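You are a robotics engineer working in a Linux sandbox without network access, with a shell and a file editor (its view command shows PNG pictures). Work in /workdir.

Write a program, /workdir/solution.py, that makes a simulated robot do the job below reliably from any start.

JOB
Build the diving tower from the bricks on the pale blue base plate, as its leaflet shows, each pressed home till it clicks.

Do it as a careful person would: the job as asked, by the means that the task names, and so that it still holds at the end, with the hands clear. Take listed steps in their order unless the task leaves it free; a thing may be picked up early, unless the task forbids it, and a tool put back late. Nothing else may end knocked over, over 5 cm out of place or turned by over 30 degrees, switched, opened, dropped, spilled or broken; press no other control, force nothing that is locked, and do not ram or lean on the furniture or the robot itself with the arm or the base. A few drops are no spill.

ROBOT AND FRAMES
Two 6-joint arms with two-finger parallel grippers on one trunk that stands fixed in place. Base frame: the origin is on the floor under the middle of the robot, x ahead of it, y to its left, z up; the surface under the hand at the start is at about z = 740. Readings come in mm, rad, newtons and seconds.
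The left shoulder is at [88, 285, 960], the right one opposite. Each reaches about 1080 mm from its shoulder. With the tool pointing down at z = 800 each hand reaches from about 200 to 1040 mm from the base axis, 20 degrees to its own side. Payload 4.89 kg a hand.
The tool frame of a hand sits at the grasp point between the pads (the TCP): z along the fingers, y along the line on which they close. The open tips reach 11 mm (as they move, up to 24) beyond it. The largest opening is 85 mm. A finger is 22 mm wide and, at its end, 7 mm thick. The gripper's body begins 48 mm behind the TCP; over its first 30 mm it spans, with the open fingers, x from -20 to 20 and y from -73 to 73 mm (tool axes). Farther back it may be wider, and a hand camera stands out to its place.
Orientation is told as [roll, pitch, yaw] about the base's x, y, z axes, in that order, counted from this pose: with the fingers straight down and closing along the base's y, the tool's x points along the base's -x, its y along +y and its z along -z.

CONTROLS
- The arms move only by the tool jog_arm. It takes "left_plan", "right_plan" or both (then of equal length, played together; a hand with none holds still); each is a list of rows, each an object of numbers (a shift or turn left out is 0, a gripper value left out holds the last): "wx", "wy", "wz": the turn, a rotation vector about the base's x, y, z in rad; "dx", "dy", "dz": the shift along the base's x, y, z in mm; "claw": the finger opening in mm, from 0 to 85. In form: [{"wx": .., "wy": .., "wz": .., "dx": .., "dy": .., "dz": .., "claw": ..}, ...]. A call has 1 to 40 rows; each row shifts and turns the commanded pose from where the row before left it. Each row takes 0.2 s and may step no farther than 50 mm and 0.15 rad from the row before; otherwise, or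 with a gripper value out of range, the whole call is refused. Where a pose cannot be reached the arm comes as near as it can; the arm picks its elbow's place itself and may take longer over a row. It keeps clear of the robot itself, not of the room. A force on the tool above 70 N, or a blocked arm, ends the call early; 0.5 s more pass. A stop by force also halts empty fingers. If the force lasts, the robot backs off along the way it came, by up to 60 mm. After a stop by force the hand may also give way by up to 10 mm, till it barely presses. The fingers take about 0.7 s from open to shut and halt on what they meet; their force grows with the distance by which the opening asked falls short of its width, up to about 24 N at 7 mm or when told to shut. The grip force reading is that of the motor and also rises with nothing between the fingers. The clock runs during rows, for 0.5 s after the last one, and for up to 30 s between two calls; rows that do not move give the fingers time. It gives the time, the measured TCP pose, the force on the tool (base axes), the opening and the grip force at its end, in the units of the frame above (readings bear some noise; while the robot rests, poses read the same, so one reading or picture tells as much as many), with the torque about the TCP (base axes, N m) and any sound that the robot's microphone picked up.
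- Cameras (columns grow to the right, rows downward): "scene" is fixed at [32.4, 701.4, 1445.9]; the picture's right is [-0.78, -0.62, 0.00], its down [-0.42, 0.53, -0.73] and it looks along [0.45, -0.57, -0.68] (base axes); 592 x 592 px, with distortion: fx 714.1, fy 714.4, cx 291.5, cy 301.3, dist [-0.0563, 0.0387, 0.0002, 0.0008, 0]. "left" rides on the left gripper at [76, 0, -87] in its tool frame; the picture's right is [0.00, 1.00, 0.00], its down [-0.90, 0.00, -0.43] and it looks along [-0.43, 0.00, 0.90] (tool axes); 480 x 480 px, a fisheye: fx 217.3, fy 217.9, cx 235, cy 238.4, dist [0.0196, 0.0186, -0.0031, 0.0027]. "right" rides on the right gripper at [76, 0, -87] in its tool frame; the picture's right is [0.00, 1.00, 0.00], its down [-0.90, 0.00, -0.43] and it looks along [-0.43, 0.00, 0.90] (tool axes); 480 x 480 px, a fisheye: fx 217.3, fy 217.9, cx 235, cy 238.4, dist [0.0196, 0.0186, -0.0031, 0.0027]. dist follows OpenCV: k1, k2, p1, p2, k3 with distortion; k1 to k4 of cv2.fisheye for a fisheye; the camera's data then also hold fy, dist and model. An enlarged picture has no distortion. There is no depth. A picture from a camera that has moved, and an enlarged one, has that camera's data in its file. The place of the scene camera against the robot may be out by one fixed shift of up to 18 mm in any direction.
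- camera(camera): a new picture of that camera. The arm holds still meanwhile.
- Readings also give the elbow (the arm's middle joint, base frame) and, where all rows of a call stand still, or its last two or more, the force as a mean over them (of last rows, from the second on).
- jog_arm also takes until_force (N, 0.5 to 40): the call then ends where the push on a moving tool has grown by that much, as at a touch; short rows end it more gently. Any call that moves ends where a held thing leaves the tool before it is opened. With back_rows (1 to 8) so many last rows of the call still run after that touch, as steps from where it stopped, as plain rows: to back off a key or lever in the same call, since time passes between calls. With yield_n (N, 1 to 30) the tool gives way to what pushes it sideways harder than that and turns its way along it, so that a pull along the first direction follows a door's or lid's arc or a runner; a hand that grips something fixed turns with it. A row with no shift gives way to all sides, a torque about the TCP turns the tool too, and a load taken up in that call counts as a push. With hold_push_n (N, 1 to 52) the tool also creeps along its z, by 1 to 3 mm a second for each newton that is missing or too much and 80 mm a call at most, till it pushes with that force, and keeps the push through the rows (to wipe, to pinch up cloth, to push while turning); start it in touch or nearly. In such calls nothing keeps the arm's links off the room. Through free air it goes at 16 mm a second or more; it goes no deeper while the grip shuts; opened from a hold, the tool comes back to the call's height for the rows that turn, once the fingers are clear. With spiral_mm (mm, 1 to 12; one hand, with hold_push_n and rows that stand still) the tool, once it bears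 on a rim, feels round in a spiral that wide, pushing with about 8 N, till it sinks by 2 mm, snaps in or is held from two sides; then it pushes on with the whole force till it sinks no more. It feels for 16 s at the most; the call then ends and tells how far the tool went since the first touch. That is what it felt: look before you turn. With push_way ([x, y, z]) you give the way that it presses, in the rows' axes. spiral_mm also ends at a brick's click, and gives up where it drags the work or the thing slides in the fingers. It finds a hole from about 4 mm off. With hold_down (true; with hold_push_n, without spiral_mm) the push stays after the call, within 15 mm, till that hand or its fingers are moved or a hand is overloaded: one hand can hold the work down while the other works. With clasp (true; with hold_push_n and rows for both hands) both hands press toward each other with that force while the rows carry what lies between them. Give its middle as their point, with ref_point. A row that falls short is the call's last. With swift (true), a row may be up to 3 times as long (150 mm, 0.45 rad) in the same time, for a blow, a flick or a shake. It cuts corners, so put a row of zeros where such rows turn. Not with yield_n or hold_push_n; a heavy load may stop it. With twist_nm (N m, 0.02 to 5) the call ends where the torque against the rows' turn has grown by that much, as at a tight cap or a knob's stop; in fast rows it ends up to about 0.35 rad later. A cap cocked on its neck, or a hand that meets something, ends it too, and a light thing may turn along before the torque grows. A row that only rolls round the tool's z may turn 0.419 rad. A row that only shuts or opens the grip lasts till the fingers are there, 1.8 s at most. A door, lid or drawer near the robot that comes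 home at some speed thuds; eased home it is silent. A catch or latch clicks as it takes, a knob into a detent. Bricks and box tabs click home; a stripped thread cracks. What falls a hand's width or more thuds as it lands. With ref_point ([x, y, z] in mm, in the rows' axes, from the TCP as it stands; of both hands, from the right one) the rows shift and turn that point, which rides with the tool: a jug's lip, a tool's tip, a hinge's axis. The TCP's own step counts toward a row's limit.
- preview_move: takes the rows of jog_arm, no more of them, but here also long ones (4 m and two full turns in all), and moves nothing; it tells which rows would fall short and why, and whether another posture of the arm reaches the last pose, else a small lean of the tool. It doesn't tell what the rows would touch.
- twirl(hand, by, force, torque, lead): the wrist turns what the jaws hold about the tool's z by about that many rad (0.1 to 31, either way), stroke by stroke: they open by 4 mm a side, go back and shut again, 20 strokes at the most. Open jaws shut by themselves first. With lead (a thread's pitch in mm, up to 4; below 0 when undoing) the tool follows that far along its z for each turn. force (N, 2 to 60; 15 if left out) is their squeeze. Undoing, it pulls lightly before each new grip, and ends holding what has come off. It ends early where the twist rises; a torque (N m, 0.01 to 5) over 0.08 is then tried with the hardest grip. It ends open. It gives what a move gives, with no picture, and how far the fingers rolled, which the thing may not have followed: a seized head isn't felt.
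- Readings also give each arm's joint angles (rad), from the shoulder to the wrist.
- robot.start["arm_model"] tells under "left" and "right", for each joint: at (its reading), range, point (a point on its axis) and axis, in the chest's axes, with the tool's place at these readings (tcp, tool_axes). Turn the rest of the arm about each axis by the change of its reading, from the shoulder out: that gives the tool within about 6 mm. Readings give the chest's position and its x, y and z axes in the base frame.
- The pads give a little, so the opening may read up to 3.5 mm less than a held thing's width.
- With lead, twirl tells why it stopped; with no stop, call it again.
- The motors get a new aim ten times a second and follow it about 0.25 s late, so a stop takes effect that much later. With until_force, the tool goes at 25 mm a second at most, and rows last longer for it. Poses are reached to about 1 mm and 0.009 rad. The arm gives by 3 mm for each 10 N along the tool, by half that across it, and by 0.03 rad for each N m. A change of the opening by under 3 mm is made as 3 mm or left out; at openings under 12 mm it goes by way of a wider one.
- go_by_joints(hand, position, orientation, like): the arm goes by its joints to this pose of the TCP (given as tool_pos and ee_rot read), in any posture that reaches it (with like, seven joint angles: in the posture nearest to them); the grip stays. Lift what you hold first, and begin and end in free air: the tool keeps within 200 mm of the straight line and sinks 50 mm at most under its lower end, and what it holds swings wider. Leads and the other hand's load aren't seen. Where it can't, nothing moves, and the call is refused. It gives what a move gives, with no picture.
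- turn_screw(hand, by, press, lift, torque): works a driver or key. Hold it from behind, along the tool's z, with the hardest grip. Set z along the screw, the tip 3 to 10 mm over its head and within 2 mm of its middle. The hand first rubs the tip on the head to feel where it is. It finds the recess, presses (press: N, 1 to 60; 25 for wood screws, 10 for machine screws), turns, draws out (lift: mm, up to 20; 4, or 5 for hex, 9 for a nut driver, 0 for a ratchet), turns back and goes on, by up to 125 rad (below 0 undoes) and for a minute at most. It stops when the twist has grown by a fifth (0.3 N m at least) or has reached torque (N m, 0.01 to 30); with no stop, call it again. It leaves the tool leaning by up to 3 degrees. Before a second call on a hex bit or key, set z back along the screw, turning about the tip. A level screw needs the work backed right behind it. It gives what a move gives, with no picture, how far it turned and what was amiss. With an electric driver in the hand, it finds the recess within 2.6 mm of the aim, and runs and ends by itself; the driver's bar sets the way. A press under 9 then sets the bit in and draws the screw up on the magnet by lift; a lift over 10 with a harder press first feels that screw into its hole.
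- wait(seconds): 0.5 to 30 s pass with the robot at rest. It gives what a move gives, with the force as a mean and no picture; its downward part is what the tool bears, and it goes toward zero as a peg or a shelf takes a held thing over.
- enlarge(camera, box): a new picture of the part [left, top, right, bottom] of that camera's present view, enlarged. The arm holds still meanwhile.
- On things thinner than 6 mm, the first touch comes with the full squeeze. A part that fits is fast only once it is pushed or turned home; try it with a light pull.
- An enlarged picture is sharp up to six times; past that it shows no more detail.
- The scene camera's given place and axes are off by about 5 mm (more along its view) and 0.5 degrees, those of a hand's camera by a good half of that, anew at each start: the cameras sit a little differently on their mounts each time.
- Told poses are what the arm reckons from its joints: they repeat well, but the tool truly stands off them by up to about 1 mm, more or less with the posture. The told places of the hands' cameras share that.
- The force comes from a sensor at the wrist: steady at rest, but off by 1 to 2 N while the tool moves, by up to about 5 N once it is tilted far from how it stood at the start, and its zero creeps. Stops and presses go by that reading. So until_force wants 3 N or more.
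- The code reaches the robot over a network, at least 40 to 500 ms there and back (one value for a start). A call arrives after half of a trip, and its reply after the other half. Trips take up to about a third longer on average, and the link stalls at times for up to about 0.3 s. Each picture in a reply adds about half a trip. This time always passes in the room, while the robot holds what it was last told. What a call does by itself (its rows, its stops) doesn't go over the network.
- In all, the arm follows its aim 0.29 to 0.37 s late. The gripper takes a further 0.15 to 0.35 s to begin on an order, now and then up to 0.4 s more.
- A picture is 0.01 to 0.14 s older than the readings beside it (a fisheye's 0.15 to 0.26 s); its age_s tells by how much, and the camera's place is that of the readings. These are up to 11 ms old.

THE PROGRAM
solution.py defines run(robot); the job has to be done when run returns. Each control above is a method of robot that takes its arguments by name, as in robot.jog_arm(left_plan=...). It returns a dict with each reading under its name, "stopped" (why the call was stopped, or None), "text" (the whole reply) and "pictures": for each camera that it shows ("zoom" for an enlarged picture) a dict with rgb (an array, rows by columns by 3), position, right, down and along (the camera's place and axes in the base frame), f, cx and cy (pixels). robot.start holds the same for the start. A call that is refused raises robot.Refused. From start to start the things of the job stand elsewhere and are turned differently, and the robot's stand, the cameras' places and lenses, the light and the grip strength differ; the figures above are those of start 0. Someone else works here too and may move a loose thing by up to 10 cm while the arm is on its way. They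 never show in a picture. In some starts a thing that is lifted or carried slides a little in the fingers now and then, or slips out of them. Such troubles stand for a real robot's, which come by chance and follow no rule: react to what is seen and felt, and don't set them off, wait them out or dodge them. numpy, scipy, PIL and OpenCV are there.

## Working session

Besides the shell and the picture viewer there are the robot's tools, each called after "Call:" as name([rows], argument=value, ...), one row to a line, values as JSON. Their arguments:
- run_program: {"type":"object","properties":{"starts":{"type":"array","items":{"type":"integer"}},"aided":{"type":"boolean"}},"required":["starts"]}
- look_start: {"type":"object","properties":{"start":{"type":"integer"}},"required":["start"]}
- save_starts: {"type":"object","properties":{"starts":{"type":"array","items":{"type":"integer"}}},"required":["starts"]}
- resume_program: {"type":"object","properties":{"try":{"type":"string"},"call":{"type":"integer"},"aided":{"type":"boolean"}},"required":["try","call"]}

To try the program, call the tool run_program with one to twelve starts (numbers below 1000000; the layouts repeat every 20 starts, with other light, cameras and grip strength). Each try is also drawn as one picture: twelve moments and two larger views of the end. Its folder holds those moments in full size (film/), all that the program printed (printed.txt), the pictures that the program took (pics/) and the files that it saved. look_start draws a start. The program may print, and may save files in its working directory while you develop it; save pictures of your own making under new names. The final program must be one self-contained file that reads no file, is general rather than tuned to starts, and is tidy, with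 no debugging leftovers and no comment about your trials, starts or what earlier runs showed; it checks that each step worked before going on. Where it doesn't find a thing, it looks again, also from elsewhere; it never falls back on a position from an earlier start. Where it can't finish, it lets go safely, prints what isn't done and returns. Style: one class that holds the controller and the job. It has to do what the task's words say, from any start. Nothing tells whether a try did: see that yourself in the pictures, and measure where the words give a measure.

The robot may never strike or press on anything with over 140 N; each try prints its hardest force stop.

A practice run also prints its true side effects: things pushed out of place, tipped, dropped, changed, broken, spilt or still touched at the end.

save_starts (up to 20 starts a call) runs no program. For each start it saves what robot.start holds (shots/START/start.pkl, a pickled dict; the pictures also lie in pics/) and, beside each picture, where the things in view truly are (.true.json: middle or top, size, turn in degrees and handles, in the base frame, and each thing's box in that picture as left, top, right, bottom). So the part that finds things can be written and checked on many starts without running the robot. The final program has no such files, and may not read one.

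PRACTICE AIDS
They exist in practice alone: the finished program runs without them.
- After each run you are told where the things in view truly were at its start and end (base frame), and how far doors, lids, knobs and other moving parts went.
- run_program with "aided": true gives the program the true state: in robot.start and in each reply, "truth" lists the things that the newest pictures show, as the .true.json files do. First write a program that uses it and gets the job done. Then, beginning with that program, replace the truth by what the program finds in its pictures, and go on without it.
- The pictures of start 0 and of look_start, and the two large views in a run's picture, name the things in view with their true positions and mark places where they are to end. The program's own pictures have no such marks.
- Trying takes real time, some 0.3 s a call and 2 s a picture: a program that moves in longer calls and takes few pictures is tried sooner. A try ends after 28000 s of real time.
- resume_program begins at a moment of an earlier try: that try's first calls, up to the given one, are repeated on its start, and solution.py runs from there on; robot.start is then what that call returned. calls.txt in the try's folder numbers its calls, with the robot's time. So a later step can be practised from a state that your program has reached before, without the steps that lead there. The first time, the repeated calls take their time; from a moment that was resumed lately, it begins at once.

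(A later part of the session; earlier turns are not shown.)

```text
 measure #169 (0.0s): green slope 0.72 [467.9  87.7 779.2] h-90.4 t1.5 moved 1.32
 track_held #169 (0.0s): [  0.   -0.2 -28.7] h-0.1 t0.8
 track_tower #170 (0.1s): 0.61 [501.1  24.3 745.8] h90.4 t0.6 OFF 0.26 -1.15 7.31 rot [-0.9 -0.4 -0.7] apart 1.36
   jog 532 r n2  [469.   88.1 809. ] h-89.7 t0.4 F[-0.1  0.1 -0.2] w31.6  
 measure #171 (0.0s): green slope 0.75 [469.2  88.8 780.9] h-89.1 t0.2 moved 1.29
 track_held #171 (0.0s): [ -0.5   0.3 -28.1] h0.6 t0.4
 track_tower #172 (0.8s): 0.60 [500.9  24.  746. ] h90.3 t0.7 OFF -0.96 0.21 8.88 rot [0.8 0.  0.6] apart 1.22
   jog 535 r n2  [469.2  86.7 808.1] h-90.2 t0.9 F[ 0.2  0.1 -0.3] w31.6  
 measure #173 (0.0s): green slope 0.74 [468.6  86.9 779.4] h-90.3 t1.4 moved 1.20
 track_held #173 (0.0s): [ -0.1  -0.2 -28.7] h-0.1 t0.7
 track_tower #174 (0.1s): 0.61 [501.1  24.  746.2] h90.3 t0.7 OFF 0.97 -0.51 7.31 rot [-0.7 -0.2 -0.6] apart 1.28
   jog 537 r n2  [468.9  88.3 809.1] h-89.7 t0.3 F[-0.2  0.  -0.5] w31.6  
 measure #175 (0.0s): green slope 0.72 [469.1  89.  781.1] h-89.1 t0.3 moved 1.29
 track_held #175 (0.0s): [ -0.6   0.3 -28. ] h0.7 t0.5
 track_tower #176 (0.8s): 0.58 [500.9  24.3 746. ] h90.4 t0.6 OFF -1.03 0.26 8.99 rot [ 0.9 -0.1  0.6] apart 1.27
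   jog 539 r n2  [469.2  86.6 808.1] h-90.2 t1.0 F[ 0.4 -0.1 -0.2] w31.6  
   jog 541 r n6 uf [469.3  86.8 803.1] h-90.1 t1.0 F[0.6 0.  0. ] w31.6 TOUCH 
   jog 543 r n4  [469.2  87.  800.4] h-90.1 t0.9 F[-2.7 -3.2 14.5] w31.6  
   jog 544 r n4  [469.2  87.  799.7] h-90.1 t0.9 F[-7.7 -7.3 35.4] w31.6  HEARD click
   jog 545 r n2  [469.2  87.  799.7] h-90.1 t1.0 F[-3.8 -3.6 13.9] w31.6  
   jog 546 r n2  [469.3  87.1 799.7] h-90.1 t1.0 F[-1.  -1.2  4.8] w31.6  
  PRESS 11 0.43 0.33 2.99 0.09 0.01 0.21 tip 4.7 sank 3.4 click True
   jog 548 r n1  [469.3  87.  798.7] h-90.1 t1.1 F[ 0.1 -0.6  0.1] w36.4  
   jog 550 r n5  [469.3  87.  838.4] h-90.1 t1.0 F[ 0.   0.1 -0.4] w36.4  
 measure #177 (0.0s): green slope 0.81 [468.9  87.5 770.8] h-89.9 t0.3 moved 1.13
 track_tower #178 (0.8s): 0.58 [501.2  24.2 746. ] h90.4 t0.7 OFF 0.53 -0.17 -1.30 rot [ 0.5  0.2 -0.2] apart 0.74
Step 11: the green slope is home.
   jog 558 r n29  [ 480.5 -420.1 1300.2] h-0.2 t0.1 F[ 0.   0.1 -0.6] w85.3  
The diving tower is built.
 build #178 (62.4s): real 1037 sim 558.4

start 25: the program ran to its end; ended at 575 s after 404 calls; force stops 0; side effects: none; picture: runs/012_start25/film.png
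truly, at the start (base frame, mm): light blue base plate middle [376.0, 171.0, 751.0], turned -176.0 degrees; white two-by-four brick middle [362.0, -134.0, 758.0], turned 139.0 degrees; red two-by-four brick middle [279.0, 307.0, 758.0], turned -121.0 degrees; white two-by-four brick middle [551.0, 197.0, 756.0], turned 11.0 degrees; yellow two-by-six building plate middle [248.0, 175.0, 751.0], turned 90.0 degrees; red two-by-two sloped brick middle [499.0, 127.0, 758.0], turned 54.0 degrees; red two-by-four brick middle [218.0, 9.0, 755.0], turned -105.0 degrees; yellow two-by-six building plate middle [338.0, -264.0, 748.0], turned 148.0 degrees; orange two-by-three building plate middle [503.0, -166.0, 751.0], turned 94.0 degrees; green two-by-two brick middle [357.0, 427.0, 752.0], turned -106.0 degrees; green two-by-two sloped brick middle [222.0, -108.0, 755.0], turned 61.0 degrees; diving tower leaflet middle [724.0, 60.0, 873.0], turned -83.0 degrees; brick work board middle [390.0, 70.0, 743.0], turned -90.0 degrees; tower staircase middle [525.0, -450.0, 775.0], turned -90.0 degrees
truly, at the end (base frame, mm): light blue base plate middle [378.0, 171.0, 751.0], turned -176.0 degrees; white two-by-four brick middle [428.0, 142.0, 764.0], turned -176.0 degrees; red two-by-four brick middle [428.0, 142.0, 783.0], turned -176.0 degrees; white two-by-four brick middle [428.0, 142.0, 802.0], turned 4.0 degrees; yellow two-by-six building plate middle [407.0, 205.0, 777.0], turned -176.0 degrees; red two-by-two sloped brick middle [444.0, 144.0, 828.0], turned 5.0 degrees; red two-by-four brick middle [423.0, 206.0, 764.0], turned -176.0 degrees; yellow two-by-six building plate middle [412.0, 141.0, 815.0], turned -175.0 degrees; orange two-by-three building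 plate middle [319.0, 198.0, 758.0], turned 4.0 degrees; green two-by-two brick middle [316.0, 134.0, 764.0], turned -176.0 degrees; green two-by-two sloped brick middle [316.0, 134.0, 783.0], turned 4.0 degrees
5.1  
 measure #151 (0.0s): green slope 0.90 [ 223.1 -106.1  742.2] h61.4 t8.6 moved 1.13
 plan #151 (0.0s): green slope right grip [12.6  0.  30.2] h0.0 t21.8 open 45.5 cost 26.2
   jog 540 r n2  [226.  -84.4 814.9] h59.9 t19.5 F[-0.1 -0.2  0.1] w45.1  
   jog 541 r n2  [226.1 -84.2 803. ] h59.9 t19.5 F[ 0.  -0.6 -0.2] w45.1  
 measure #152 (0.0s): green slope 0.88 [ 223.2 -106.4  742.1] h61.3 t8.8 moved 0.41
   jog 544 r n8 uf [224.2 -93.8 777.6] h59.8 t19.0 F[-0.2 -0.2 -0.4] w45.1  
   jog 546 r n3 uf [224.5 -95.9 772.6] h59.8 t19.0 F[-0.3 -0.6 -0.3] w45.1  
   jog 548 r n1  [224.7 -95.8 772.9] h59.8 t19.0 F[-0.6 -0.4 -0.5] w31.7  
   jog 550 r n4  [225.  -95.8 808.2] h59.8 t18.9 F[-0.4 -0.8 -1. ] w31.7  
 measure #153 (0.0s): green slope 0.79 [ 221.4 -105.7  776.7] h61.9 t8.1 moved 2.43
 track_held #153 (0.0s): [ -0.5   2.5 -33.1] h0.7 t21.6
   jog 552 r n2  [224.5 -96.  814.5] h59.8 t18.9 F[-0.1 -0.5 -1.5] w31.7  
   jog 555 r n13  [329.7 134.8 825.9] h3.7 t21.4 F[-0.3 -1.  -1.5] w31.7  
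 measure #154 (0.0s): green slope 0.81 [317.  135.6 795.6] h4.0 t1.3 moved 0.87
 track_held #154 (0.0s): [ -0.7   2.  -32.8] h0.1 t21.4
 track_tower #155 (0.3s): 0.69 [377.5 172.9 745. ] h-175.8 t0.1 OFF 0.94 -0.76 25.05 rot [-1.4  0.  -0.2] apart 1.29
   jog 558 r n4 uf [328.7 135.1 808.9] h3.9 t21.0 F[-0.5 -0.5 -1.5] w31.7  
 measure #156 (0.0s): green slope 0.80 [316.2 136.3 778.1] h4.0 t0.9 moved 0.52
 track_held #156 (0.0s): [ -0.5   2.  -33.2] h0.0 t21.5
 track_tower #157 (0.1s): 0.66 [377.2 173.  744.9] h-175.7 t0.3 OFF 0.23 -0.05 7.21 rot [-0.6 -0.7 -0.3] apart 0.36
   jog 561 r n6 uf [328.7 134.8 803.8] h3.9 t21.1 F[ 0.  -0.1 -0.4] w31.7 TOUCH 
   jog 563 r n4  [328.8 134.8 800.8] h4.0 t21.3 F[-2.9 -3.6 14.5] w31.7  HEARD click
   jog 564 r n2  [328.8 134.8 800.8] h4.0 t21.3 F[-1.5 -2.   7. ] w31.7  
   jog 565 r n2  [328.8 134.8 800.8] h4.0 t21.3 F[-0.9 -0.6  1.9] w31.7  
  PRESS 11 0.20 -0.33 2.12 -0.61 -0.67 -0.30 tip 9.9 sank 3.0 click True
   jog 567 r n1  [329.  134.8 799.9] h4.0 t21.2 F[-0.6 -0.7 -0.9] w36.5  
   jog 569 r n5  [333.4 135.  838.7] h4.0 t21.2 F[-0.6 -0.5 -2.1] w36.5  
 measure #158 (0.0s): green slope 0.85 [317.  136.2 768.9] h4.1 t0.5 moved 1.74
 track_tower #159 (0.1s): 0.70 [377.9 172.9 745. ] h-175.5 t0.0 OFF 0.37 0.21 -1.77 rot [-0.2 -0.6 -0.4] apart 0.57
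Step 11: the green slope is home.
   jog 575 r n22  [ 479.6 -419.5 1300.8] h-0.1 t0.2 F[ 0.4  0.3 -0.8] w85.1  
The diving tower is built.
 build #159 (42.6s): real 1015 sim 575.3

start 26: the program ran to its end; ended at 517 s after 350 calls; force stops 0; side effects: none; picture: runs/012_start26/film.png
truly, at the start (base frame, mm): light blue base plate middle [414.0, 117.0, 751.0], turned 63.0 degrees; white two-by-four brick middle [277.0, 154.0, 758.0], turned 15.0 degrees; red two-by-four brick middle [312.0, 311.0, 758.0], turned -36.0 degrees; white two-by-four brick middle [574.0, 214.0, 757.0], turned 168.0 degrees; yellow two-by-six building plate middle [387.0, 436.0, 745.0], turned 174.0 degrees; red two-by-two sloped brick middle [549.0, 377.0, 758.0], turned -137.0 degrees; red two-by-four brick middle [284.0, 51.0, 758.0], turned 53.0 degrees; yellow two-by-six building plate middle [302.0, -136.0, 751.0], turned 71.0 degrees; orange two-by-three building plate middle [587.0, 78.0, 749.0], turned 46.0 degrees; green two-by-two brick middle [444.0, 280.0, 758.0], turned -45.0 degrees; green two-by-two sloped brick middle [362.0, -214.0, 758.0], turned -81.0 degrees; diving tower leaflet middle [740.0, -12.0, 873.0], turned -90.0 degrees; brick work board middle [423.0, 84.0, 743.0], turned -88.0 degrees
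truly, at the end (base frame, mm): light blue base plate middle [414.0, 115.0, 751.0], turned 62.0 degrees; white two-by-four brick middle [363.0, 88.0, 764.0], turned 62.0 degrees; red two-by-four brick middle [420.0, 58.0, 764.0], turned -118.0 degrees; white two-by-four brick middle [364.0, 88.0, 803.0], turned 62.0 degrees; yellow two-by-six building plate middle [427.0, 72.0, 777.0], turned 62.0 degrees; red two-by-two sloped brick middle [356.0, 74.0, 828.0], turned -118.0 degrees; red two-by-four brick middle [364.0, 88.0, 783.0], turned 62.0 degrees; yellow two-by-six building plate middle [371.0, 102.0, 815.0], turned -118.0 degrees; orange two-by-three building plate middle [469.0, 150.0, 758.0], turned -118.0 degrees; green two-by-two brick middle [416.0, 187.0, 764.0], turned -28.0 degrees; green two-by-two sloped brick middle [416.0, 187.0, 783.0], turned -118.0 degrees
e 0.91 [ 362.9 -214.1  746.1] h-81.1 t0.2 moved 1.20
 plan #129 (0.0s): green slope left grip [ 0.   0.  27.8] h0.0 t0.0 open 45.5 cost 2.3
   jog 481 l n2  [ 363.3 -213.9  815.3] h-81.1 t0.4 F[ 0.2 -1.3  0.9] w45.4  
   jog 483 l n2  [ 362.2 -214.4  806.1] h-81.1 t0.5 F[-0.2 -1.3  0.2] w45.4  
 measure #130 (0.0s): green slope 0.94 [ 362.8 -214.2  746.4] h-80.9 t0.4 moved 0.37
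   jog 486 l n8 uf [ 362.9 -213.6  779.2] h-80.6 t0.2 F[ 0.4 -1.3  0.4] w45.4  
   jog 488 l n4 uf [ 363.1 -213.6  773.9] h-81.1 t0.5 F[-0.1 -1.2 -0.1] w45.4  
   jog 490 l n1  [ 363.1 -213.6  774.1] h-81.1 t0.5 F[-0.1 -1.4  0.2] w31.7  
   jog 491 l n4  [ 363.3 -213.7  809.3] h-81.1 t0.5 F[ 0.  -1.1 -0.1] w31.7  
 measure #131 (0.0s): green slope 0.80 [ 363.5 -214.3  781.3] h-81.3 t0.4 moved 0.68
 track_held #131 (0.0s): [  0.5  -0.1 -28. ] h-0.2 t0.4
   jog 493 l n2  [ 363.1 -213.4  814.8] h-81.1 t0.5 F[ 0.3 -1.4  0. ] w31.7  
   jog 498 l n18  [415.7 187.1 873.1] h-117.8 t0.4 F[ 0.3 -0.6  0. ] w31.7  
   jog 499 l n3  [416.8 186.6 825.6] h-118.4 t0.5 F[ 0.1 -1.   0.4] w31.7  
 measure #132 (0.0s): green slope 0.69 [416.8 186.3 795.9] h-118.9 t0.3 moved 1.95
 track_held #132 (0.0s): [  0.4  -0.1 -29.7] h-0.4 t0.5
 track_tower #133 (0.3s): 0.71 [414.5 115.6 747. ] h61.7 t0.4 OFF 0.85 0.29 23.36 rot [ 0.5  0.  -0.6] apart 1.06
   jog 503 l n4 uf [416.8 187.5 809.8] h-117.9 t0.4 F[ 0.8 -1.2  0.5] w31.7  
 measure #134 (0.0s): green slope 0.71 [416.5 187.4 780.1] h-118.2 t0.5 moved 0.18
 track_held #134 (0.0s): [  0.4  -0.  -29.7] h-0.3 t0.6
 track_tower #135 (0.1s): 0.72 [414.5 115.9 746.8] h61.7 t0.5 OFF 0.23 -0.29 7.84 rot [-0.  -0.1  0.1] apart 0.35
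   jog 505 l n6 uf [416.6 187.6 804.8] h-118.0 t0.4 F[ 0.5 -1.4 -0.3] w31.7 TOUCH 
   jog 507 l n4  [416.8 187.6 801.7] h-118.0 t0.5 F[-5.7  1.2 21.5] w31.7  HEARD click
   jog 508 l n2  [416.8 187.6 801.6] h-118.0 t0.4 F[ 0.4 -1.2  1.8] w31.7  
  PRESS 11 0.21 -0.49 2.84 -0.01 -0.06 0.06 tip 6.4 sank 3.2 click True
   jog 510 l n1  [416.7 187.6 801.6] h-118.0 t0.3 F[ 0.3 -1.4  0.5] w36.5  
   jog 512 l n5  [416.9 187.5 841.1] h-118.0 t0.3 F[ 0.4 -0.8 -0.1] w36.5  
 measure #136 (0.0s): green slope 0.87 [416.5 186.9 771.7] h-118.0 t0.6 moved 0.78
 track_tower #137 (0.1s): 0.72 [414.4 115.7 747. ] h61.7 t0.5 OFF 0.40 -0.01 -0.75 rot [ 0.4 -0.3  0.3] apart 0.50
Step 11: the green slope is home.
   jog 517 l n17  [ 479.3  419.  1300. ] h-0.2 t0.1 F[ 0.5 -1.4  0.4] w84.8  
The diving tower is built.
 build #137 (36.9s): real 886 sim 517.2

start 27: the program ran to its end; ended at 551 s after 394 calls; force stops 0; side effects: none; picture: runs/012_start27/film.png
truly, at the start (base frame, mm): light blue base plate middle [541.0, 81.0, 751.0], turned -99.0 degrees; white two-by-four brick middle [419.0, -46.0, 758.0], turned 53.0 degrees; red two-by-four brick middle [382.0, 201.0, 756.0], turned 102.0 degrees; white two-by-four brick middle [660.0, 75.0, 758.0], turned -3.0 degrees; yellow two-by-six building plate middle [394.0, 59.0, 751.0], turned -4.0 degrees; red two-by-two sloped brick middle [715.0, 233.0, 752.0], turned -73.0 degrees; red two-by-four brick middle [539.0, -106.0, 758.0], turned 49.0 degrees; yellow two-by-six building plate middle [423.0, -207.0, 751.0], turned -146.0 degrees; orange two-by-three building plate middle [641.0, -193.0, 751.0], turned -129.0 degrees; green two-by-two brick middle [568.0, 377.0, 752.0], turned -82.0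 degrees; green two-by-two sloped brick middle [483.0, -288.0, 756.0], turned 18.0 degrees; tower staircase middle [675.0, -500.0, 775.0], turned -90.0 degrees; slide tower middle [675.0, -580.0, 781.0], turned -90.0 degrees; water chute middle [838.0, -567.0, 788.0], turned -90.0 degrees; beaded lane line middle [775.0, -575.0, 763.0], turned -90.0 degrees; wooden parts holder middle [810.0, -575.0, 784.0], turned -90.0 degrees
truly, at the end (base frame, mm): light blue base plate middle [541.0, 82.0, 751.0], turned -99.0 degrees; white two-by-four brick middle [502.0, 40.0, 764.0], turned 81.0 degrees; red two-by-four brick middle [502.0, 40.0, 783.0], turned 81.0 degrees; white two-by-four brick middle [502.0, 40.0, 803.0], turned 81.0 degrees; yellow two-by-six building plate middle [567.0, 45.0, 777.0], turned -99.0 degrees; red two-by-two sloped brick middle [500.0, 24.0, 828.0], turned -99.0 degrees; red two-by-four brick middle [565.0, 29.0, 764.0], turned 81.0 degrees; yellow two-by-six building plate middle [505.0, 55.0, 815.0], turned -99.0 degrees; orange two-by-three building plate middle [581.0, 132.0, 758.0], turned -99.0 degrees; green two-by-two brick middle [519.0, 150.0, 764.0], turned 171.0 degrees; green two-by-two sloped brick middle [520.0, 150.0, 783.0], turned -99.0 degrees
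5 (0.0s): green slope 0.86 [ 482.9 -286.3  744.4] h18.4 t12.9 moved 0.33
   jog 512 r n8 uf [ 482.7 -293.5  776. ] h18.4 t13.1 F[-0.2  0.2  0.3] w46.1  
   jog 514 r n3 uf [ 483.1 -292.3  772.3] h18.9 t12.7 F[-0.1 -0.2  0.2] w46.1  
   jog 516 r n1  [ 483.  -292.2  772.3] h18.9 t12.7 F[0.  0.  0.6] w31.6  
   jog 517 r n4  [ 482.7 -292.2  806.7] h18.9 t12.7 F[0.1 0.1 0. ] w31.6  
 measure #156 (0.0s): green slope 0.78 [ 482.6 -286.   778.8] h19.5 t12.4 moved 0.76
 track_held #156 (0.0s): [ -0.1  -0.  -28.6] h0.5 t0.3
   jog 519 r n2  [ 482.9 -292.4  815.1] h18.9 t12.7 F[ 0.1 -0.1 -0.1] w31.6  
   jog 526 r n31  [518.9 151.5 874.8] h-99.9 t0.1 F[ 0.  -0.6  0.7] w31.6  
   jog 528 r n3  [519.3 150.5 826.3] h-100.0 t0.7 F[-0.1 -0.3  0.7] w31.6  
 measure #157 (0.0s): green slope 0.73 [518.9 150.3 797.5] h-99.5 t1.1 moved 0.24
 track_held #157 (0.0s): [ -0.   -0.1 -28.8] h0.5 t0.4
 track_tower #158 (0.9s): 0.60 [540.3  81.4 745.5] h80.5 t0.9 OFF -0.17 -1.17 26.31 rot [-0.1 -0.2 -0. ] apart 0.86
   jog 531 r n4 uf [520.5 150.1 808.2] h-100.0 t0.7 F[-0.2 -0.2  0.5] w31.6  
 measure #159 (0.0s): green slope 0.69 [520.5 150.4 780.1] h-99.3 t0.6 moved 1.09
 track_held #159 (0.0s): [ -0.6   0.2 -28.1] h0.7 t0.1
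 track_tower #160 (0.1s): 0.61 [540.2  81.5 745.7] h80.5 t0.9 OFF -0.69 0.73 8.50 rot [ 0.4 -0.3  0.2] apart 1.19
   jog 534 r n2  [519.8 149.5 807.4] h-100.0 t0.7 F[-0.2 -0.5  0.2] w31.6  
 measure #161 (0.0s): green slope 0.68 [519.9 149.9 779.4] h-99.3 t0.6 moved 0.13
 track_held #161 (0.0s): [ -0.6   0.2 -27.9] h0.7 t0.2
 track_tower #162 (0.1s): 0.62 [540.4  81.5 746. ] h80.6 t0.9 OFF -0.01 0.02 7.53 rot [ 0.5 -0.3  0.1] apart 0.20
   jog 536 r n6 uf [519.9 149.8 802.8] h-99.9 t0.7 F[-0.7 -0.5  0.6] w31.6 TOUCH 
   jog 538 r n4  [519.9 149.8 799.7] h-99.9 t0.7 F[-3.1 -3.  14. ] w31.6  HEARD click
   jog 539 r n2  [519.9 149.8 799.7] h-99.9 t0.7 F[-0.5 -1.1  4.9] w31.6  
  PRESS 11 -0.34 0.15 2.93 0.53 -0.27 0.20 tip 4.7 sank 3.1 click True
   jog 541 r n1  [519.9 149.7 797.6] h-99.9 t0.7 F[-0.1 -0.2  0.6] w36.4  
   jog 543 r n5  [520.  149.8 837.4] h-99.9 t0.7 F[-0.2 -0.3  0.2] w36.4  
 measure #163 (0.0s): green slope 0.82 [519.7 150.  771.6] h-99.5 t0.6 moved 0.44
 track_tower #164 (0.1s): 0.61 [540.1  81.9 746.2] h80.4 t1.1 OFF 0.38 0.04 -0.46 rot [ 1.  -0.3  0.1] apart 0.45
Step 11: the green slope is home.
   jog 551 r n32  [ 479.1 -420.5 1298.9] h0.0 t0.2 F[ 0.  -0.1  0.5] w85.2  
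The diving tower is built.
 build #164 (57.9s): real 952 sim 550.8

start 28: the program ran to its end; ended at 408 s after 285 calls; force stops 0; side effects: none; picture: runs/012_start28/film.png
truly, at the start (base frame, mm): light blue base plate middle [396.0, -22.0, 751.0], turned -104.0 degrees; white two-by-four brick middle [259.0, -89.0, 758.0], turned -10.0 degrees; red two-by-four brick middle [328.0, 282.0, 752.0], turned -161.0 degrees; white two-by-four brick middle [519.0, 133.0, 758.0], turned -88.0 degrees; yellow two-by-six building plate middle [270.0, -11.0, 751.0], turned -42.0 degrees; red two-by-two sloped brick middle [485.0, 231.0, 757.0], turned -121.0 degrees; red two-by-four brick middle [430.0, -192.0, 758.0], turned 83.0 degrees; yellow two-by-six building plate middle [260.0, -204.0, 751.0], turned -141.0 degrees; orange two-by-three building plate middle [544.0, -289.0, 750.0], turned 155.0 degrees; green two-by-two brick middle [354.0, 140.0, 758.0], turned -145.0 degrees; green two-by-two sloped brick middle [341.0, -319.0, 758.0], turned 137.0 degrees; tower staircase middle [525.0, -600.0, 775.0], turned -90.0 degrees; diving tower leaflet middle [705.0, -186.0, 873.0], turned -96.0 degrees; water chute middle [688.0, -667.0, 788.0], turned -90.0 degrees; beaded lane line middle [625.0, -675.0, 763.0], turned -90.0 degrees; wooden parts holder middle [660.0, -675.0, 784.0], turned -90.0 degrees
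truly, at the end (base frame, mm): light blue base plate middle [396.0, -21.0, 751.0], turned -105.0 degrees; white two-by-four brick middle [439.0, 17.0, 764.0], turned 75.0 degrees; red two-by-four brick middle [377.0, 33.0, 764.0], turned 75.0 degrees; white two-by-four brick middle [439.0, 17.0, 802.0], turned -105.0 degrees; yellow two-by-six building plate middle [435.0, 2.0, 815.0], turned -105.0 degrees; red two-by-two sloped brick middle [443.0, 33.0, 828.0], turned 75.0 degrees; red two-by-four brick middle [439.0, 17.0, 783.0], turned 75.0 degrees; yellow two-by-six building plate middle [260.0, -204.0, 751.0], turned -141.0 degrees; orange two-by-three building plate middle [545.0, -289.0, 750.0], turned 155.0 degrees; green two-by-two brick middle [355.0, 140.0, 758.0], turned -145.0 degrees; green two-by-two sloped brick middle [342.0, -318.0, 758.0], turned 137.0 degrees
 -199.3  841.1] h37.7 t0.6 F[0.2 0.8 0.2] w46.0  
Trying anew: the left arm fell short of a pose.
 plan #98 (1.3s): yellow 2x6 plate left grip [ 0.   0.  25.1] h0.0 t0.0 open 45.5 cost 20.0
   jog 376 l n2  [ 260.6 -199.3  841.1] h37.7 t0.6 F[-0.1  0.9  0.1] w46.0  
   jog 378 l n2  [ 260.6 -199.3  841.1] h37.7 t0.6 F[0.  0.7 0.1] w46.0  
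   jog 379 l n2  [ 260.6 -199.3  841.1] h37.7 t0.6 F[0.1 0.8 0.2] w46.0  
Trying anew: the left arm fell short of a pose.
 plan #98 (1.3s): yellow 2x6 plate left grip [ 0.   0.  25.1] h0.0 t0.0 open 45.5 cost 20.0
   jog 381 l n2  [ 260.6 -199.3  841.1] h37.7 t0.6 F[0.1 0.8 0.4] w46.0  
   jog 382 l n2  [ 260.6 -199.3  841.1] h37.7 t0.6 F[0.  0.7 0.2] w46.0  
   jog 383 l n2  [ 260.6 -199.3  841.1] h37.7 t0.6 F[0.  0.7 0.1] w46.0  
Trying anew: the left arm fell short of a pose.
 plan #98 (1.3s): yellow 2x6 plate left grip [ 0.   0.  25.1] h0.0 t0.0 open 45.5 cost 20.0
   jog 386 l n2  [ 260.6 -199.3  841.1] h37.7 t0.6 F[0.  0.8 0.2] w46.0  
   jog 387 l n2  [ 260.6 -199.3  841.1] h37.7 t0.6 F[-0.3  0.7  0.1] w46.0  
   jog 388 l n2  [ 260.6 -199.3  841.1] h37.7 t0.6 F[-0.1  0.9  0.2] w46.0  
Trying anew: the left arm fell short of a pose.
 plan #98 (1.3s): yellow 2x6 plate left grip [ 0.   0.  25.1] h0.0 t0.0 open 45.5 cost 20.0
   jog 390 l n2  [ 260.6 -199.3  841.1] h37.7 t0.6 F[-0.1  0.5  0.2] w46.0  
   jog 391 l n2  [ 260.6 -199.3  841.1] h37.7 t0.6 F[-0.1  0.6  0.1] w46.0  
   jog 392 l n2  [ 260.6 -199.3  841.1] h37.7 t0.6 F[-0.1  0.7  0.2] w46.0  
Trying anew: the left arm fell short of a pose.
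 plan #98 (1.3s): yellow 2x6 plate left grip [ 0.   0.  25.1] h0.0 t0.0 open 45.5 cost 20.0
   jog 395 l n2  [ 260.6 -199.3  841.1] h37.7 t0.6 F[0.  0.8 0.5] w46.0  
   jog 396 l n2  [ 260.6 -199.3  841.1] h37.7 t0.6 F[0.  0.8 0.3] w46.0  
   jog 397 l n2  [ 260.6 -199.3  841.1] h37.7 t0.6 F[0.3 0.8 0.3] w46.0  
Trying anew: the left arm fell short of a pose.
 plan #98 (1.3s): yellow 2x6 plate left grip [ 0.   0.  25.1] h0.0 t0.0 open 45.5 cost 20.0
   jog 399 l n2  [ 260.6 -199.3  841.1] h37.7 t0.6 F[0.  0.7 0.2] w46.0  
   jog 400 l n2  [ 260.6 -199.3  841.1] h37.7 t0.6 F[0.1 0.7 0.1] w46.0  
   jog 402 l n2  [ 260.6 -199.3  841.1] h37.7 t0.6 F[-0.3  0.7  0.4] w46.0  
Trying anew: the left arm fell short of a pose.
   jog 408 l n27  [ 478.3  419.6 1299.3] h0.3 t0.4 F[0.7 0.7 0.1] w84.8  
Not done; still to be set on: yellow 2x6 plate, orange 2x3 plate, green 2x2 brick, green slope.
 build #98 (61.9s): real 671 sim 407.9

start 29: the program ran to its end; ended at 826 s after 484 calls; force stops 0; side effects: none; picture: runs/012_start29/film.png
truly, at the start (base frame, mm): light blue base plate middle [720.0, 173.0, 751.0], turned 20.0 degrees; white two-by-four brick middle [582.0, -86.0, 756.0], turned -112.0 degrees; red two-by-four brick middle [611.0, 2.0, 758.0], turned 85.0 degrees; white two-by-four brick middle [878.0, 108.0, 758.0], turned -75.0 degrees; yellow two-by-six building plate middle [607.0, 377.0, 745.0], turned 114.0 degrees; red two-by-two sloped brick middle [884.0, 325.0, 758.0], turned 35.0 degrees; red two-by-four brick middle [830.0, -353.0, 752.0], turned 122.0 degrees; yellow two-by-six building plate middle [591.0, 168.0, 751.0], turned -94.0 degrees; orange two-by-three building plate middle [904.0, -173.0, 749.0],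 turned 84.0 degrees; green two-by-two brick middle [810.0, 387.0, 752.0], turned 94.0 degrees; green two-by-two sloped brick middle [579.0, -200.0, 755.0], turned 11.0 degrees; brick work board middle [741.0, 29.0, 743.0], turned -89.0 degrees
truly, at the end (base frame, mm): light blue base plate middle [720.0, 171.0, 751.0], turned 21.0 degrees; white two-by-four brick middle [664.0, 184.0, 764.0], turned -159.0 degrees; red two-by-four brick middle [664.0, 184.0, 783.0], turned 21.0 degrees; white two-by-four brick middle [664.0, 184.0, 802.0], turned -159.0 degrees; yellow two-by-six building plate middle [679.0, 189.0, 815.0], turned -159.0 degrees; red two-by-two sloped brick middle [649.0, 178.0, 828.0], turned -159.0 degrees; red two-by-four brick middle [686.0, 124.0, 764.0], turned -159.0 degrees; yellow two-by-six building plate middle [701.0, 129.0, 777.0], turned 21.0 degrees; orange two-by-three building plate middle [784.0, 160.0, 758.0], turned -159.0 degrees; green two-by-two brick middle [769.0, 223.0, 764.0], turned 111.0 degrees; green two-by-two sloped brick middle [769.0, 223.0, 784.0], turned -159.0 degrees
 -0.1 -0.8] w37.1  
 measure #169 (0.4s): green slope 0.86 [767.9 223.5 770.2] h-159.3 t1.6 moved 11.81
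 track_tower #170 (0.8s): 0.59 [719.6 171.4 744.2] h20.7 t0.8 OFF 0.26 -0.02 -0.16 rot [ 0.5 -1.7 -0. ] apart 0.36
   jog 784 l n14  [776.8 226.1 842.1] h-69.2 t0.9 F[-0.1 -0.4  0. ] w0.0  
   jog 786 l n5 uf [776.  226.  824.7] h-69.2 t0.9 F[-0.2  0.1  0.9] w0.0  
   jog 788 l n5 uf [775.9 226.  817.7] h-69.3 t0.7 F[-1.5  0.   4.4] w0.0  
   jog 790 l n4  [776.  226.  817.5] h-69.3 t0.7 F[-6.2  1.2 20.7] w0.0  
   jog 792 l n4  [776.1 226.  817.4] h-69.3 t0.5 F[-9.1  1.9 32.8] w0.0  
   jog 793 l n2  [776.1 225.9 817.5] h-69.3 t0.6 F[-2.8  1.9 16.5] w0.0  
   jog 794 l n2  [776.1 225.9 817.6] h-69.2 t0.6 F[0.3 1.1 6.5] w0.0  
   jog 796 l n2  [776.1 225.8 817.7] h-69.2 t0.6 F[0.9 0.9 4.3] w0.0  
  PRESS 11 top sank 0.0 click False
   jog 798 l n3  [775.6 225.5 830.7] h-69.2 t0.7 F[-0.4 -0.4 -0.3] w0.0  
   jog 799 l n2  [776.4 225.5 862.8] h-69.2 t0.7 F[-0.2  0.1 -0.3] w40.2  
 press_from_above #170 (0.1s): done
 measure #171 (0.0s): green slope 0.84 [767.8 224.1 770.5] h-159.2 t1.6 moved 0.75
 track_tower #172 (0.1s): 0.63 [718.9 171.9 744.7] h20.6 t0.9 OFF 0.00 -0.01 0.07 rot [ 0.2 -1.1  0.1] apart 0.43
   jog 802 l n2  [775.8 226.4 842.4] h-69.7 t0.7 F[-0.6 -0.1  1. ] w0.0  
   jog 805 l n5 uf [775.6 226.6 825. ] h-69.2 t1.2 F[-0.2 -0.4  1. ] w0.0  
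   jog 807 l n5 uf [775.3 226.5 817.5] h-69.2 t0.7 F[-0.8  0.2  1.4] w0.0 TOUCH 
   jog 809 l n4  [775.4 226.7 817.3] h-69.3 t0.7 F[-5.9  1.6 19.3] w0.0  
   jog 811 l n4  [775.6 226.6 817.2] h-69.3 t0.8 F[-9.1  2.2 31.2] w0.0  
   jog 812 l n2  [775.7 226.6 817.3] h-69.3 t0.9 F[-4.7  1.2 15.5] w0.0  
   jog 814 l n2  [775.8 226.6 817.4] h-69.3 t1.0 F[-2.1  0.3  7.3] w0.0  
   jog 815 l n2  [775.8 226.5 817.5] h-69.3 t1.0 F[-1.8  0.5  5.3] w0.0  
   jog 816 l n2  [775.8 226.5 817.5] h-69.3 t1.0 F[-1.   0.5  3.8] w0.0  
  PRESS 11 top sank 0.0 click False
   jog 818 l n3  [776.1 226.5 831.9] h-69.2 t1.1 F[ 0.  -0.3  0. ] w0.0  
   jog 820 l n2  [775.  226.1 862.5] h-69.3 t1.1 F[-0.3 -0.1  0. ] w40.2  
 press_from_above #172 (0.0s): done
 measure #173 (0.0s): green slope 0.85 [768.  224.  770.5] h-159.4 t1.6 moved 0.31
 track_tower #174 (0.1s): 0.62 [718.8 172.2 744.9] h20.4 t1.1 OFF 0.08 0.10 0.01 rot [ 0.2 -0.9  0.2] apart 0.31
Step 11: the green slope is home.
   jog 826 l n17  [ 480.4  419.9 1299.4] h-0.1 t0.2 F[-0.3  0.2  0.2] w85.0  
The diving tower is built.
 build #174 (56.6s): real 1282 sim 825.8

start 30: the program ran to its end; ended at 2721 s after 1899 calls; force stops 0; side effects: none; picture: runs/012_start30/film.png
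truly, at the start (base frame, mm): light blue base plate middle [551.0, -30.0, 751.0], turned -89.0 degrees; white two-by-four brick middle [444.0, 114.0, 758.0], turned 110.0 degrees; red two-by-four brick middle [380.0, 271.0, 755.0], turned -138.0 degrees; white two-by-four brick middle [757.0, 263.0, 752.0], turned -112.0 degrees; yellow two-by-six building plate middle [376.0, 150.0, 749.0], turned 98.0 degrees; red two-by-two sloped brick middle [611.0, 283.0, 755.0], turned 68.0 degrees; red two-by-four brick middle [575.0, -191.0, 758.0], turned -89.0 degrees; yellow two-by-six building plate middle [431.0, -132.0, 751.0], turned 60.0 degrees; orange two-by-three building plate middle [710.0, 125.0, 749.0], turned -128.0 degrees; green two-by-two brick middle [378.0, 48.0, 756.0], turned -120.0 degrees; green two-by-two sloped brick middle [471.0, -294.0, 758.0], turned 160.0 degrees; tower staircase middle [675.0, -550.0, 775.0], turned -90.0 degrees; slide tower middle [675.0, -630.0, 781.0], turned -90.0 degrees; water chute middle [838.0, -617.0, 788.0], turned -90.0 degrees; beaded lane line middle [775.0, -625.0, 763.0], turned -90.0 degrees; wooden parts holder middle [810.0, -625.0, 784.0], turned -90.0 degrees
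truly, at the end (base frame, mm): light blue base plate middle [557.0, -30.0, 751.0], turned -89.0 degrees; white two-by-four brick middle [526.0, -78.0, 764.0], turned 91.0 degrees; red two-by-four brick middle [380.0, 270.0, 755.0], turned -139.0 degrees; white two-by-four brick middle [526.0, -78.0, 803.0], turned -89.0 degrees; yellow two-by-six building plate middle [526.0, -62.0, 815.0], turned 91.0 degrees; red two-by-two sloped brick middle [553.0, 170.0, 762.0], turned -168.0 degrees; red two-by-four brick middle [526.0, -78.0, 783.0], turned -89.0 degrees; yellow two-by-six building plate middle [431.0, -132.0, 751.0], turned 60.0 degrees; orange two-by-three building plate middle [711.0, 125.0, 749.0], turned -127.0 degrees; green two-by-two brick middle [379.0, 48.0, 756.0], turned -121.0 degrees; green two-by-two sloped brick middle [471.0, -294.0, 758.0], turned 160.0 degrees
[ 479.3 -420.6 1299.8] h-0.2 t0.1 F[ 1.1  0.5 -0.5] w85.2  
   jog 2599 l n14  [577.1 100.2 999.9] h-0.1 t0.2 F[-0.6  0.2  0.7] w85.2  
 calibrate #1390 (0.0s): left [-78.4   0.8  86.3] 0.87
 note #1393 (0.0s): orange 2x3 plate [710.8 125.4 743.1] h52.6 t6.9 0.86
   jog 2614 l n9  [577.2 370.8 999.9] h0.2 t0.1 F[-0.3 -0.4  0.7] w85.2  
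 calibrate #1402 (0.0s): left [-78.4   0.8  86.3] 0.87
 note #1405 (0.0s): orange 2x3 plate [710.4 125.3 744.1] h52.7 t6.9 0.84
   jog 2622 l n10  [ 479.7  420.7 1299.4] h-0.3 t0.1 F[-0.3  0.   0.4] w85.2  
   jog 2626 r n13  [ 576.5 -159.   999.3] h0.3 t0.2 F[0.3 0.5 0.9] w85.2  
 calibrate #1406 (0.0s): right [-76.5  -1.7  93.1] 0.83
   jog 2632 r n10  [ 577.9 -430.2 1000.9] h-0.2 t0.2 F[0.3 1.3 0.6] w85.2  
 calibrate #1410 (0.0s): right [-76.5  -1.7  93.1] 0.83
   jog 2645 r n8  [ 626.7 -549.2  999.9] h23.0 t0.1 F[0.  0.6 0.3] w85.2  
 calibrate #1419 (0.0s): right [-76.5  -1.7  93.1] 0.83
   jog 2656 r n9  [ 627.3 -289.1  999.9] h23.0 t0.1 F[0.4 0.5 0.3] w85.2  
 calibrate #1426 (0.0s): right [-76.5  -1.7  93.1] 0.83
   jog 2663 r n9  [627.4 -30.3 999.8] h22.9 t0.3 F[0.4 0.7 0.3] w85.2  
 calibrate #1431 (0.0s): right [-76.5  -1.7  93.1] 0.83
   jog 2673 r n16  [ 480.3 -420.2 1299.9] h0.0 t0.0 F[0.6 0.7 0.1] w85.2  
   jog 2676 l n12  [ 627.3  229.6 1000.4] h23.2 t0.2 F[-0.5  0.   0.8] w85.2  
 calibrate #1437 (0.0s): left [-78.4   0.8  86.3] 0.87
   jog 2682 l n9  [627.3 491.4 999.9] h22.6 t0.2 F[-0.5  0.5  0.9] w85.2  
 calibrate #1440 (0.0s): left [-78.4   0.8  86.3] 0.87
   jog 2688 l n9  [517.2 370.3 999.6] h-22.6 t0.2 F[-0.4  0.2  0.7] w85.2  
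 calibrate #1443 (0.0s): left [-78.4   0.8  86.3] 0.87
   jog 2694 l n10  [ 516.5  100.3 1000.2] h-23.2 t0.2 F[-0.8  0.4  0.8] w85.2  
 calibrate #1446 (0.0s): left [-78.4   0.8  86.3] 0.87
   jog 2703 l n14  [ 480.4  419.9 1300.3] h0.0 t0.3 F[-0.3 -0.3  0.7] w85.2  
   jog 2706 r n13  [ 517.7 -159.5  999.6] h-23.1 t0.0 F[-0.3  1.1  0.3] w85.2  
 calibrate #1451 (0.0s): right [-76.5  -1.7  93.1] 0.83
   jog 2714 r n10  [ 516.9 -429.8 1000.1] h-22.6 t0.0 F[-0.1  1.3  0.5] w85.2  
 calibrate #1456 (0.0s): right [-76.5  -1.7  93.1] 0.83
 survey #1460 (28.2s): missing {('red', 'slope'): 1} loose 5
Trying anew: no red slope is to be seen.
   jog 2720 r n10  [ 480.2 -419.7 1299.6] h-0.3 t0.3 F[-0.2  1.5  0.1] w85.2  
Not done; still to be set on: red slope, red 2x4 brick, yellow 2x6 plate, orange 2x3 plate, green 2x2 brick, green slope.
 build #1460 (520.7s): real 3237 sim 2720.5

start 31: the program ran to its end; ended at 2069 s after 1682 calls; force stops 0; side effects: none; picture: runs/012_start31/film.png
truly, at the start (base frame, mm): light blue base plate middle [413.0, -56.0, 751.0], turned 106.0 degrees; white two-by-four brick middle [317.0, 11.0, 758.0], turned -89.0 degrees; red two-by-four brick middle [384.0, 292.0, 752.0], turned -2.0 degrees; white two-by-four brick middle [611.0, -11.0, 755.0], turned -68.0 degrees; yellow two-by-six building plate middle [589.0, 274.0, 745.0], turned 14.0 degrees; red two-by-two sloped brick middle [621.0, 192.0, 752.0], turned -128.0 degrees; red two-by-four brick middle [429.0, -242.0, 758.0], turned -111.0 degrees; yellow two-by-six building plate middle [462.0, -422.0, 749.0], turned -100.0 degrees; orange two-by-three building plate middle [596.0, -96.0, 750.0], turned 101.0 degrees; green two-by-two brick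 middle [276.0, -116.0, 755.0], turned -157.0 degrees; green two-by-two sloped brick middle [310.0, -308.0, 758.0], turned -28.0 degrees; diving tower leaflet middle [764.0, -37.0, 873.0], turned -92.0 degrees; brick work board middle [440.0, -80.0, 743.0], turned -90.0 degrees; tower staircase middle [575.0, -600.0, 775.0], turned -90.0 degrees; water chute middle [738.0, -667.0, 788.0], turned -90.0 degrees
truly, at the end (base frame, mm): light blue base plate middle [414.0, -57.0, 751.0], turned 106.0 degrees; white two-by-four brick middle [432.0, -2.0, 764.0], turned -74.0 degrees; red two-by-four brick middle [370.0, -20.0, 764.0], turned 106.0 degrees; white two-by-four brick middle [432.0, -2.0, 803.0], turned -74.0 degrees; yellow two-by-six building plate middle [372.0, -35.0, 781.0], turned -75.0 degrees; red two-by-two sloped brick middle [427.0, 13.0, 828.0], turned 106.0 degrees; red two-by-four brick middle [432.0, -2.0, 783.0], turned -74.0 degrees; yellow two-by-six building plate middle [436.0, -17.0, 815.0], turned -74.0 degrees; orange two-by-three building plate middle [597.0, -96.0, 750.0], turned 101.0 degrees; green two-by-two brick middle [276.0, -116.0, 755.0], turned -156.0 degrees; green two-by-two sloped brick middle [310.0, -308.0, 758.0], turned -28.0 degrees
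4] 0.84
 survey #1180 (27.0s): missing {('yellow', '2x6 plate'): 1} loose 3
Trying anew: no yellow 2x6 plate is to be seen.
   jog 1976 r n10  [ 480.3 -419.4 1300.3] h0.3 t0.3 F[-0.4  0.2 -0.4] w85.2  
   jog 1980 l n14  [434.1  72.1 999.4] h-0.2 t0.3 F[0.3 0.6 1.1] w84.7  
 calibrate #1180 (0.0s): left [-79.1  -0.6  91.5] 0.80
   jog 1988 l n11  [ 434.1  342.9 1000.9] h0.2 t0.4 F[ 0.4 -0.5  1.1] w84.7  
 calibrate #1185 (0.0s): left [-79.1  -0.6  91.5] 0.80
   jog 1995 l n10  [ 480.   420.9 1299.5] h0.1 t0.1 F[0.2 0.1 0.3] w84.7  
   jog 1999 r n12  [ 433.9 -187.3  999.8] h-0.3 t0.1 F[-0.8 -0.7  0. ] w85.2  
 calibrate #1190 (0.0s): right [-79.3  -0.9  89.4] 0.84
   jog 2004 r n11  [ 433.5 -457.3 1000.2] h0.1 t0.1 F[-0.2  1.6 -0.2] w85.2  
 calibrate #1194 (0.0s): right [-79.3  -0.9  89.4] 0.84
   jog 2007 r n8  [ 485.4 -577.  1000.1] h23.1 t0.1 F[-0.7 -0.2 -0.4] w85.2  
 calibrate #1196 (0.0s): right [-79.3  -0.9  89.4] 0.84
   jog 2016 r n10  [ 483.9 -317.3 1000.1] h22.7 t0.1 F[-0.5 -0.5  0.4] w85.2  
 calibrate #1202 (0.0s): right [-79.3  -0.9  89.4] 0.84
   jog 2022 r n10  [ 483.6  -56.8 1000.2] h23.2 t0.4 F[-0.2 -1.3 -0.2] w85.2  
 calibrate #1207 (0.0s): right [-79.3  -0.9  89.4] 0.84
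   jog 2031 r n15  [ 480.3 -419.3 1300.3] h-0.1 t0.2 F[-0.4  0.  -0.1] w85.2  
   jog 2034 l n12  [ 484.3  202.4 1000.4] h22.5 t0.4 F[0.1 0.  0.7] w84.7  
 calibrate #1215 (0.0s): left [-79.1  -0.6  91.5] 0.80
   jog 2038 l n10  [ 484.3  463.1 1000. ] h22.9 t0.2 F[ 0.4 -0.6  0.2] w84.7  
 calibrate #1217 (0.0s): left [-79.1  -0.6  91.5] 0.80
   jog 2043 l n8  [374.9 342.3 999.8] h-22.7 t0.3 F[0.2 0.3 0.7] w84.7  
 calibrate #1220 (0.0s): left [-79.1  -0.6  91.5] 0.80
   jog 2048 l n11  [ 373.4   72.3 1000.3] h-22.9 t0.2 F[0.6 0.7 1.2] w84.7  
 calibrate #1223 (0.0s): left [-79.1  -0.6  91.5] 0.80
   jog 2054 l n15  [ 479.9  419.7 1299.5] h0.0 t0.1 F[ 0.2 -0.1  0.4] w84.7  
   jog 2058 r n13  [ 374.3 -188.1 1000.3] h-22.8 t0.3 F[-0.4 -0.5  0.8] w85.2  
 calibrate #1228 (0.0s): right [-79.3  -0.9  89.4] 0.84
   jog 2065 r n12  [ 374.  -457.7  999.6] h-22.8 t0.2 F[-0.7  0.   0. ] w85.2  
 calibrate #1233 (0.0s): right [-79.3  -0.9  89.4] 0.84
 survey #1236 (22.7s): missing {('yellow', '2x6 plate'): 1} loose 3
Trying anew: no yellow 2x6 plate is to be seen.
   jog 2069 r n10  [ 480.7 -419.7 1300.5] h-0.1 t0.2 F[-0.4 -0.6 -0.9] w85.2  
Not done; still to be set on: yellow 2x6 plate, orange 2x3 plate, green 2x2 brick, green slope.
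 build #1236 (491.9s): real 2701 sim 2069.3
```

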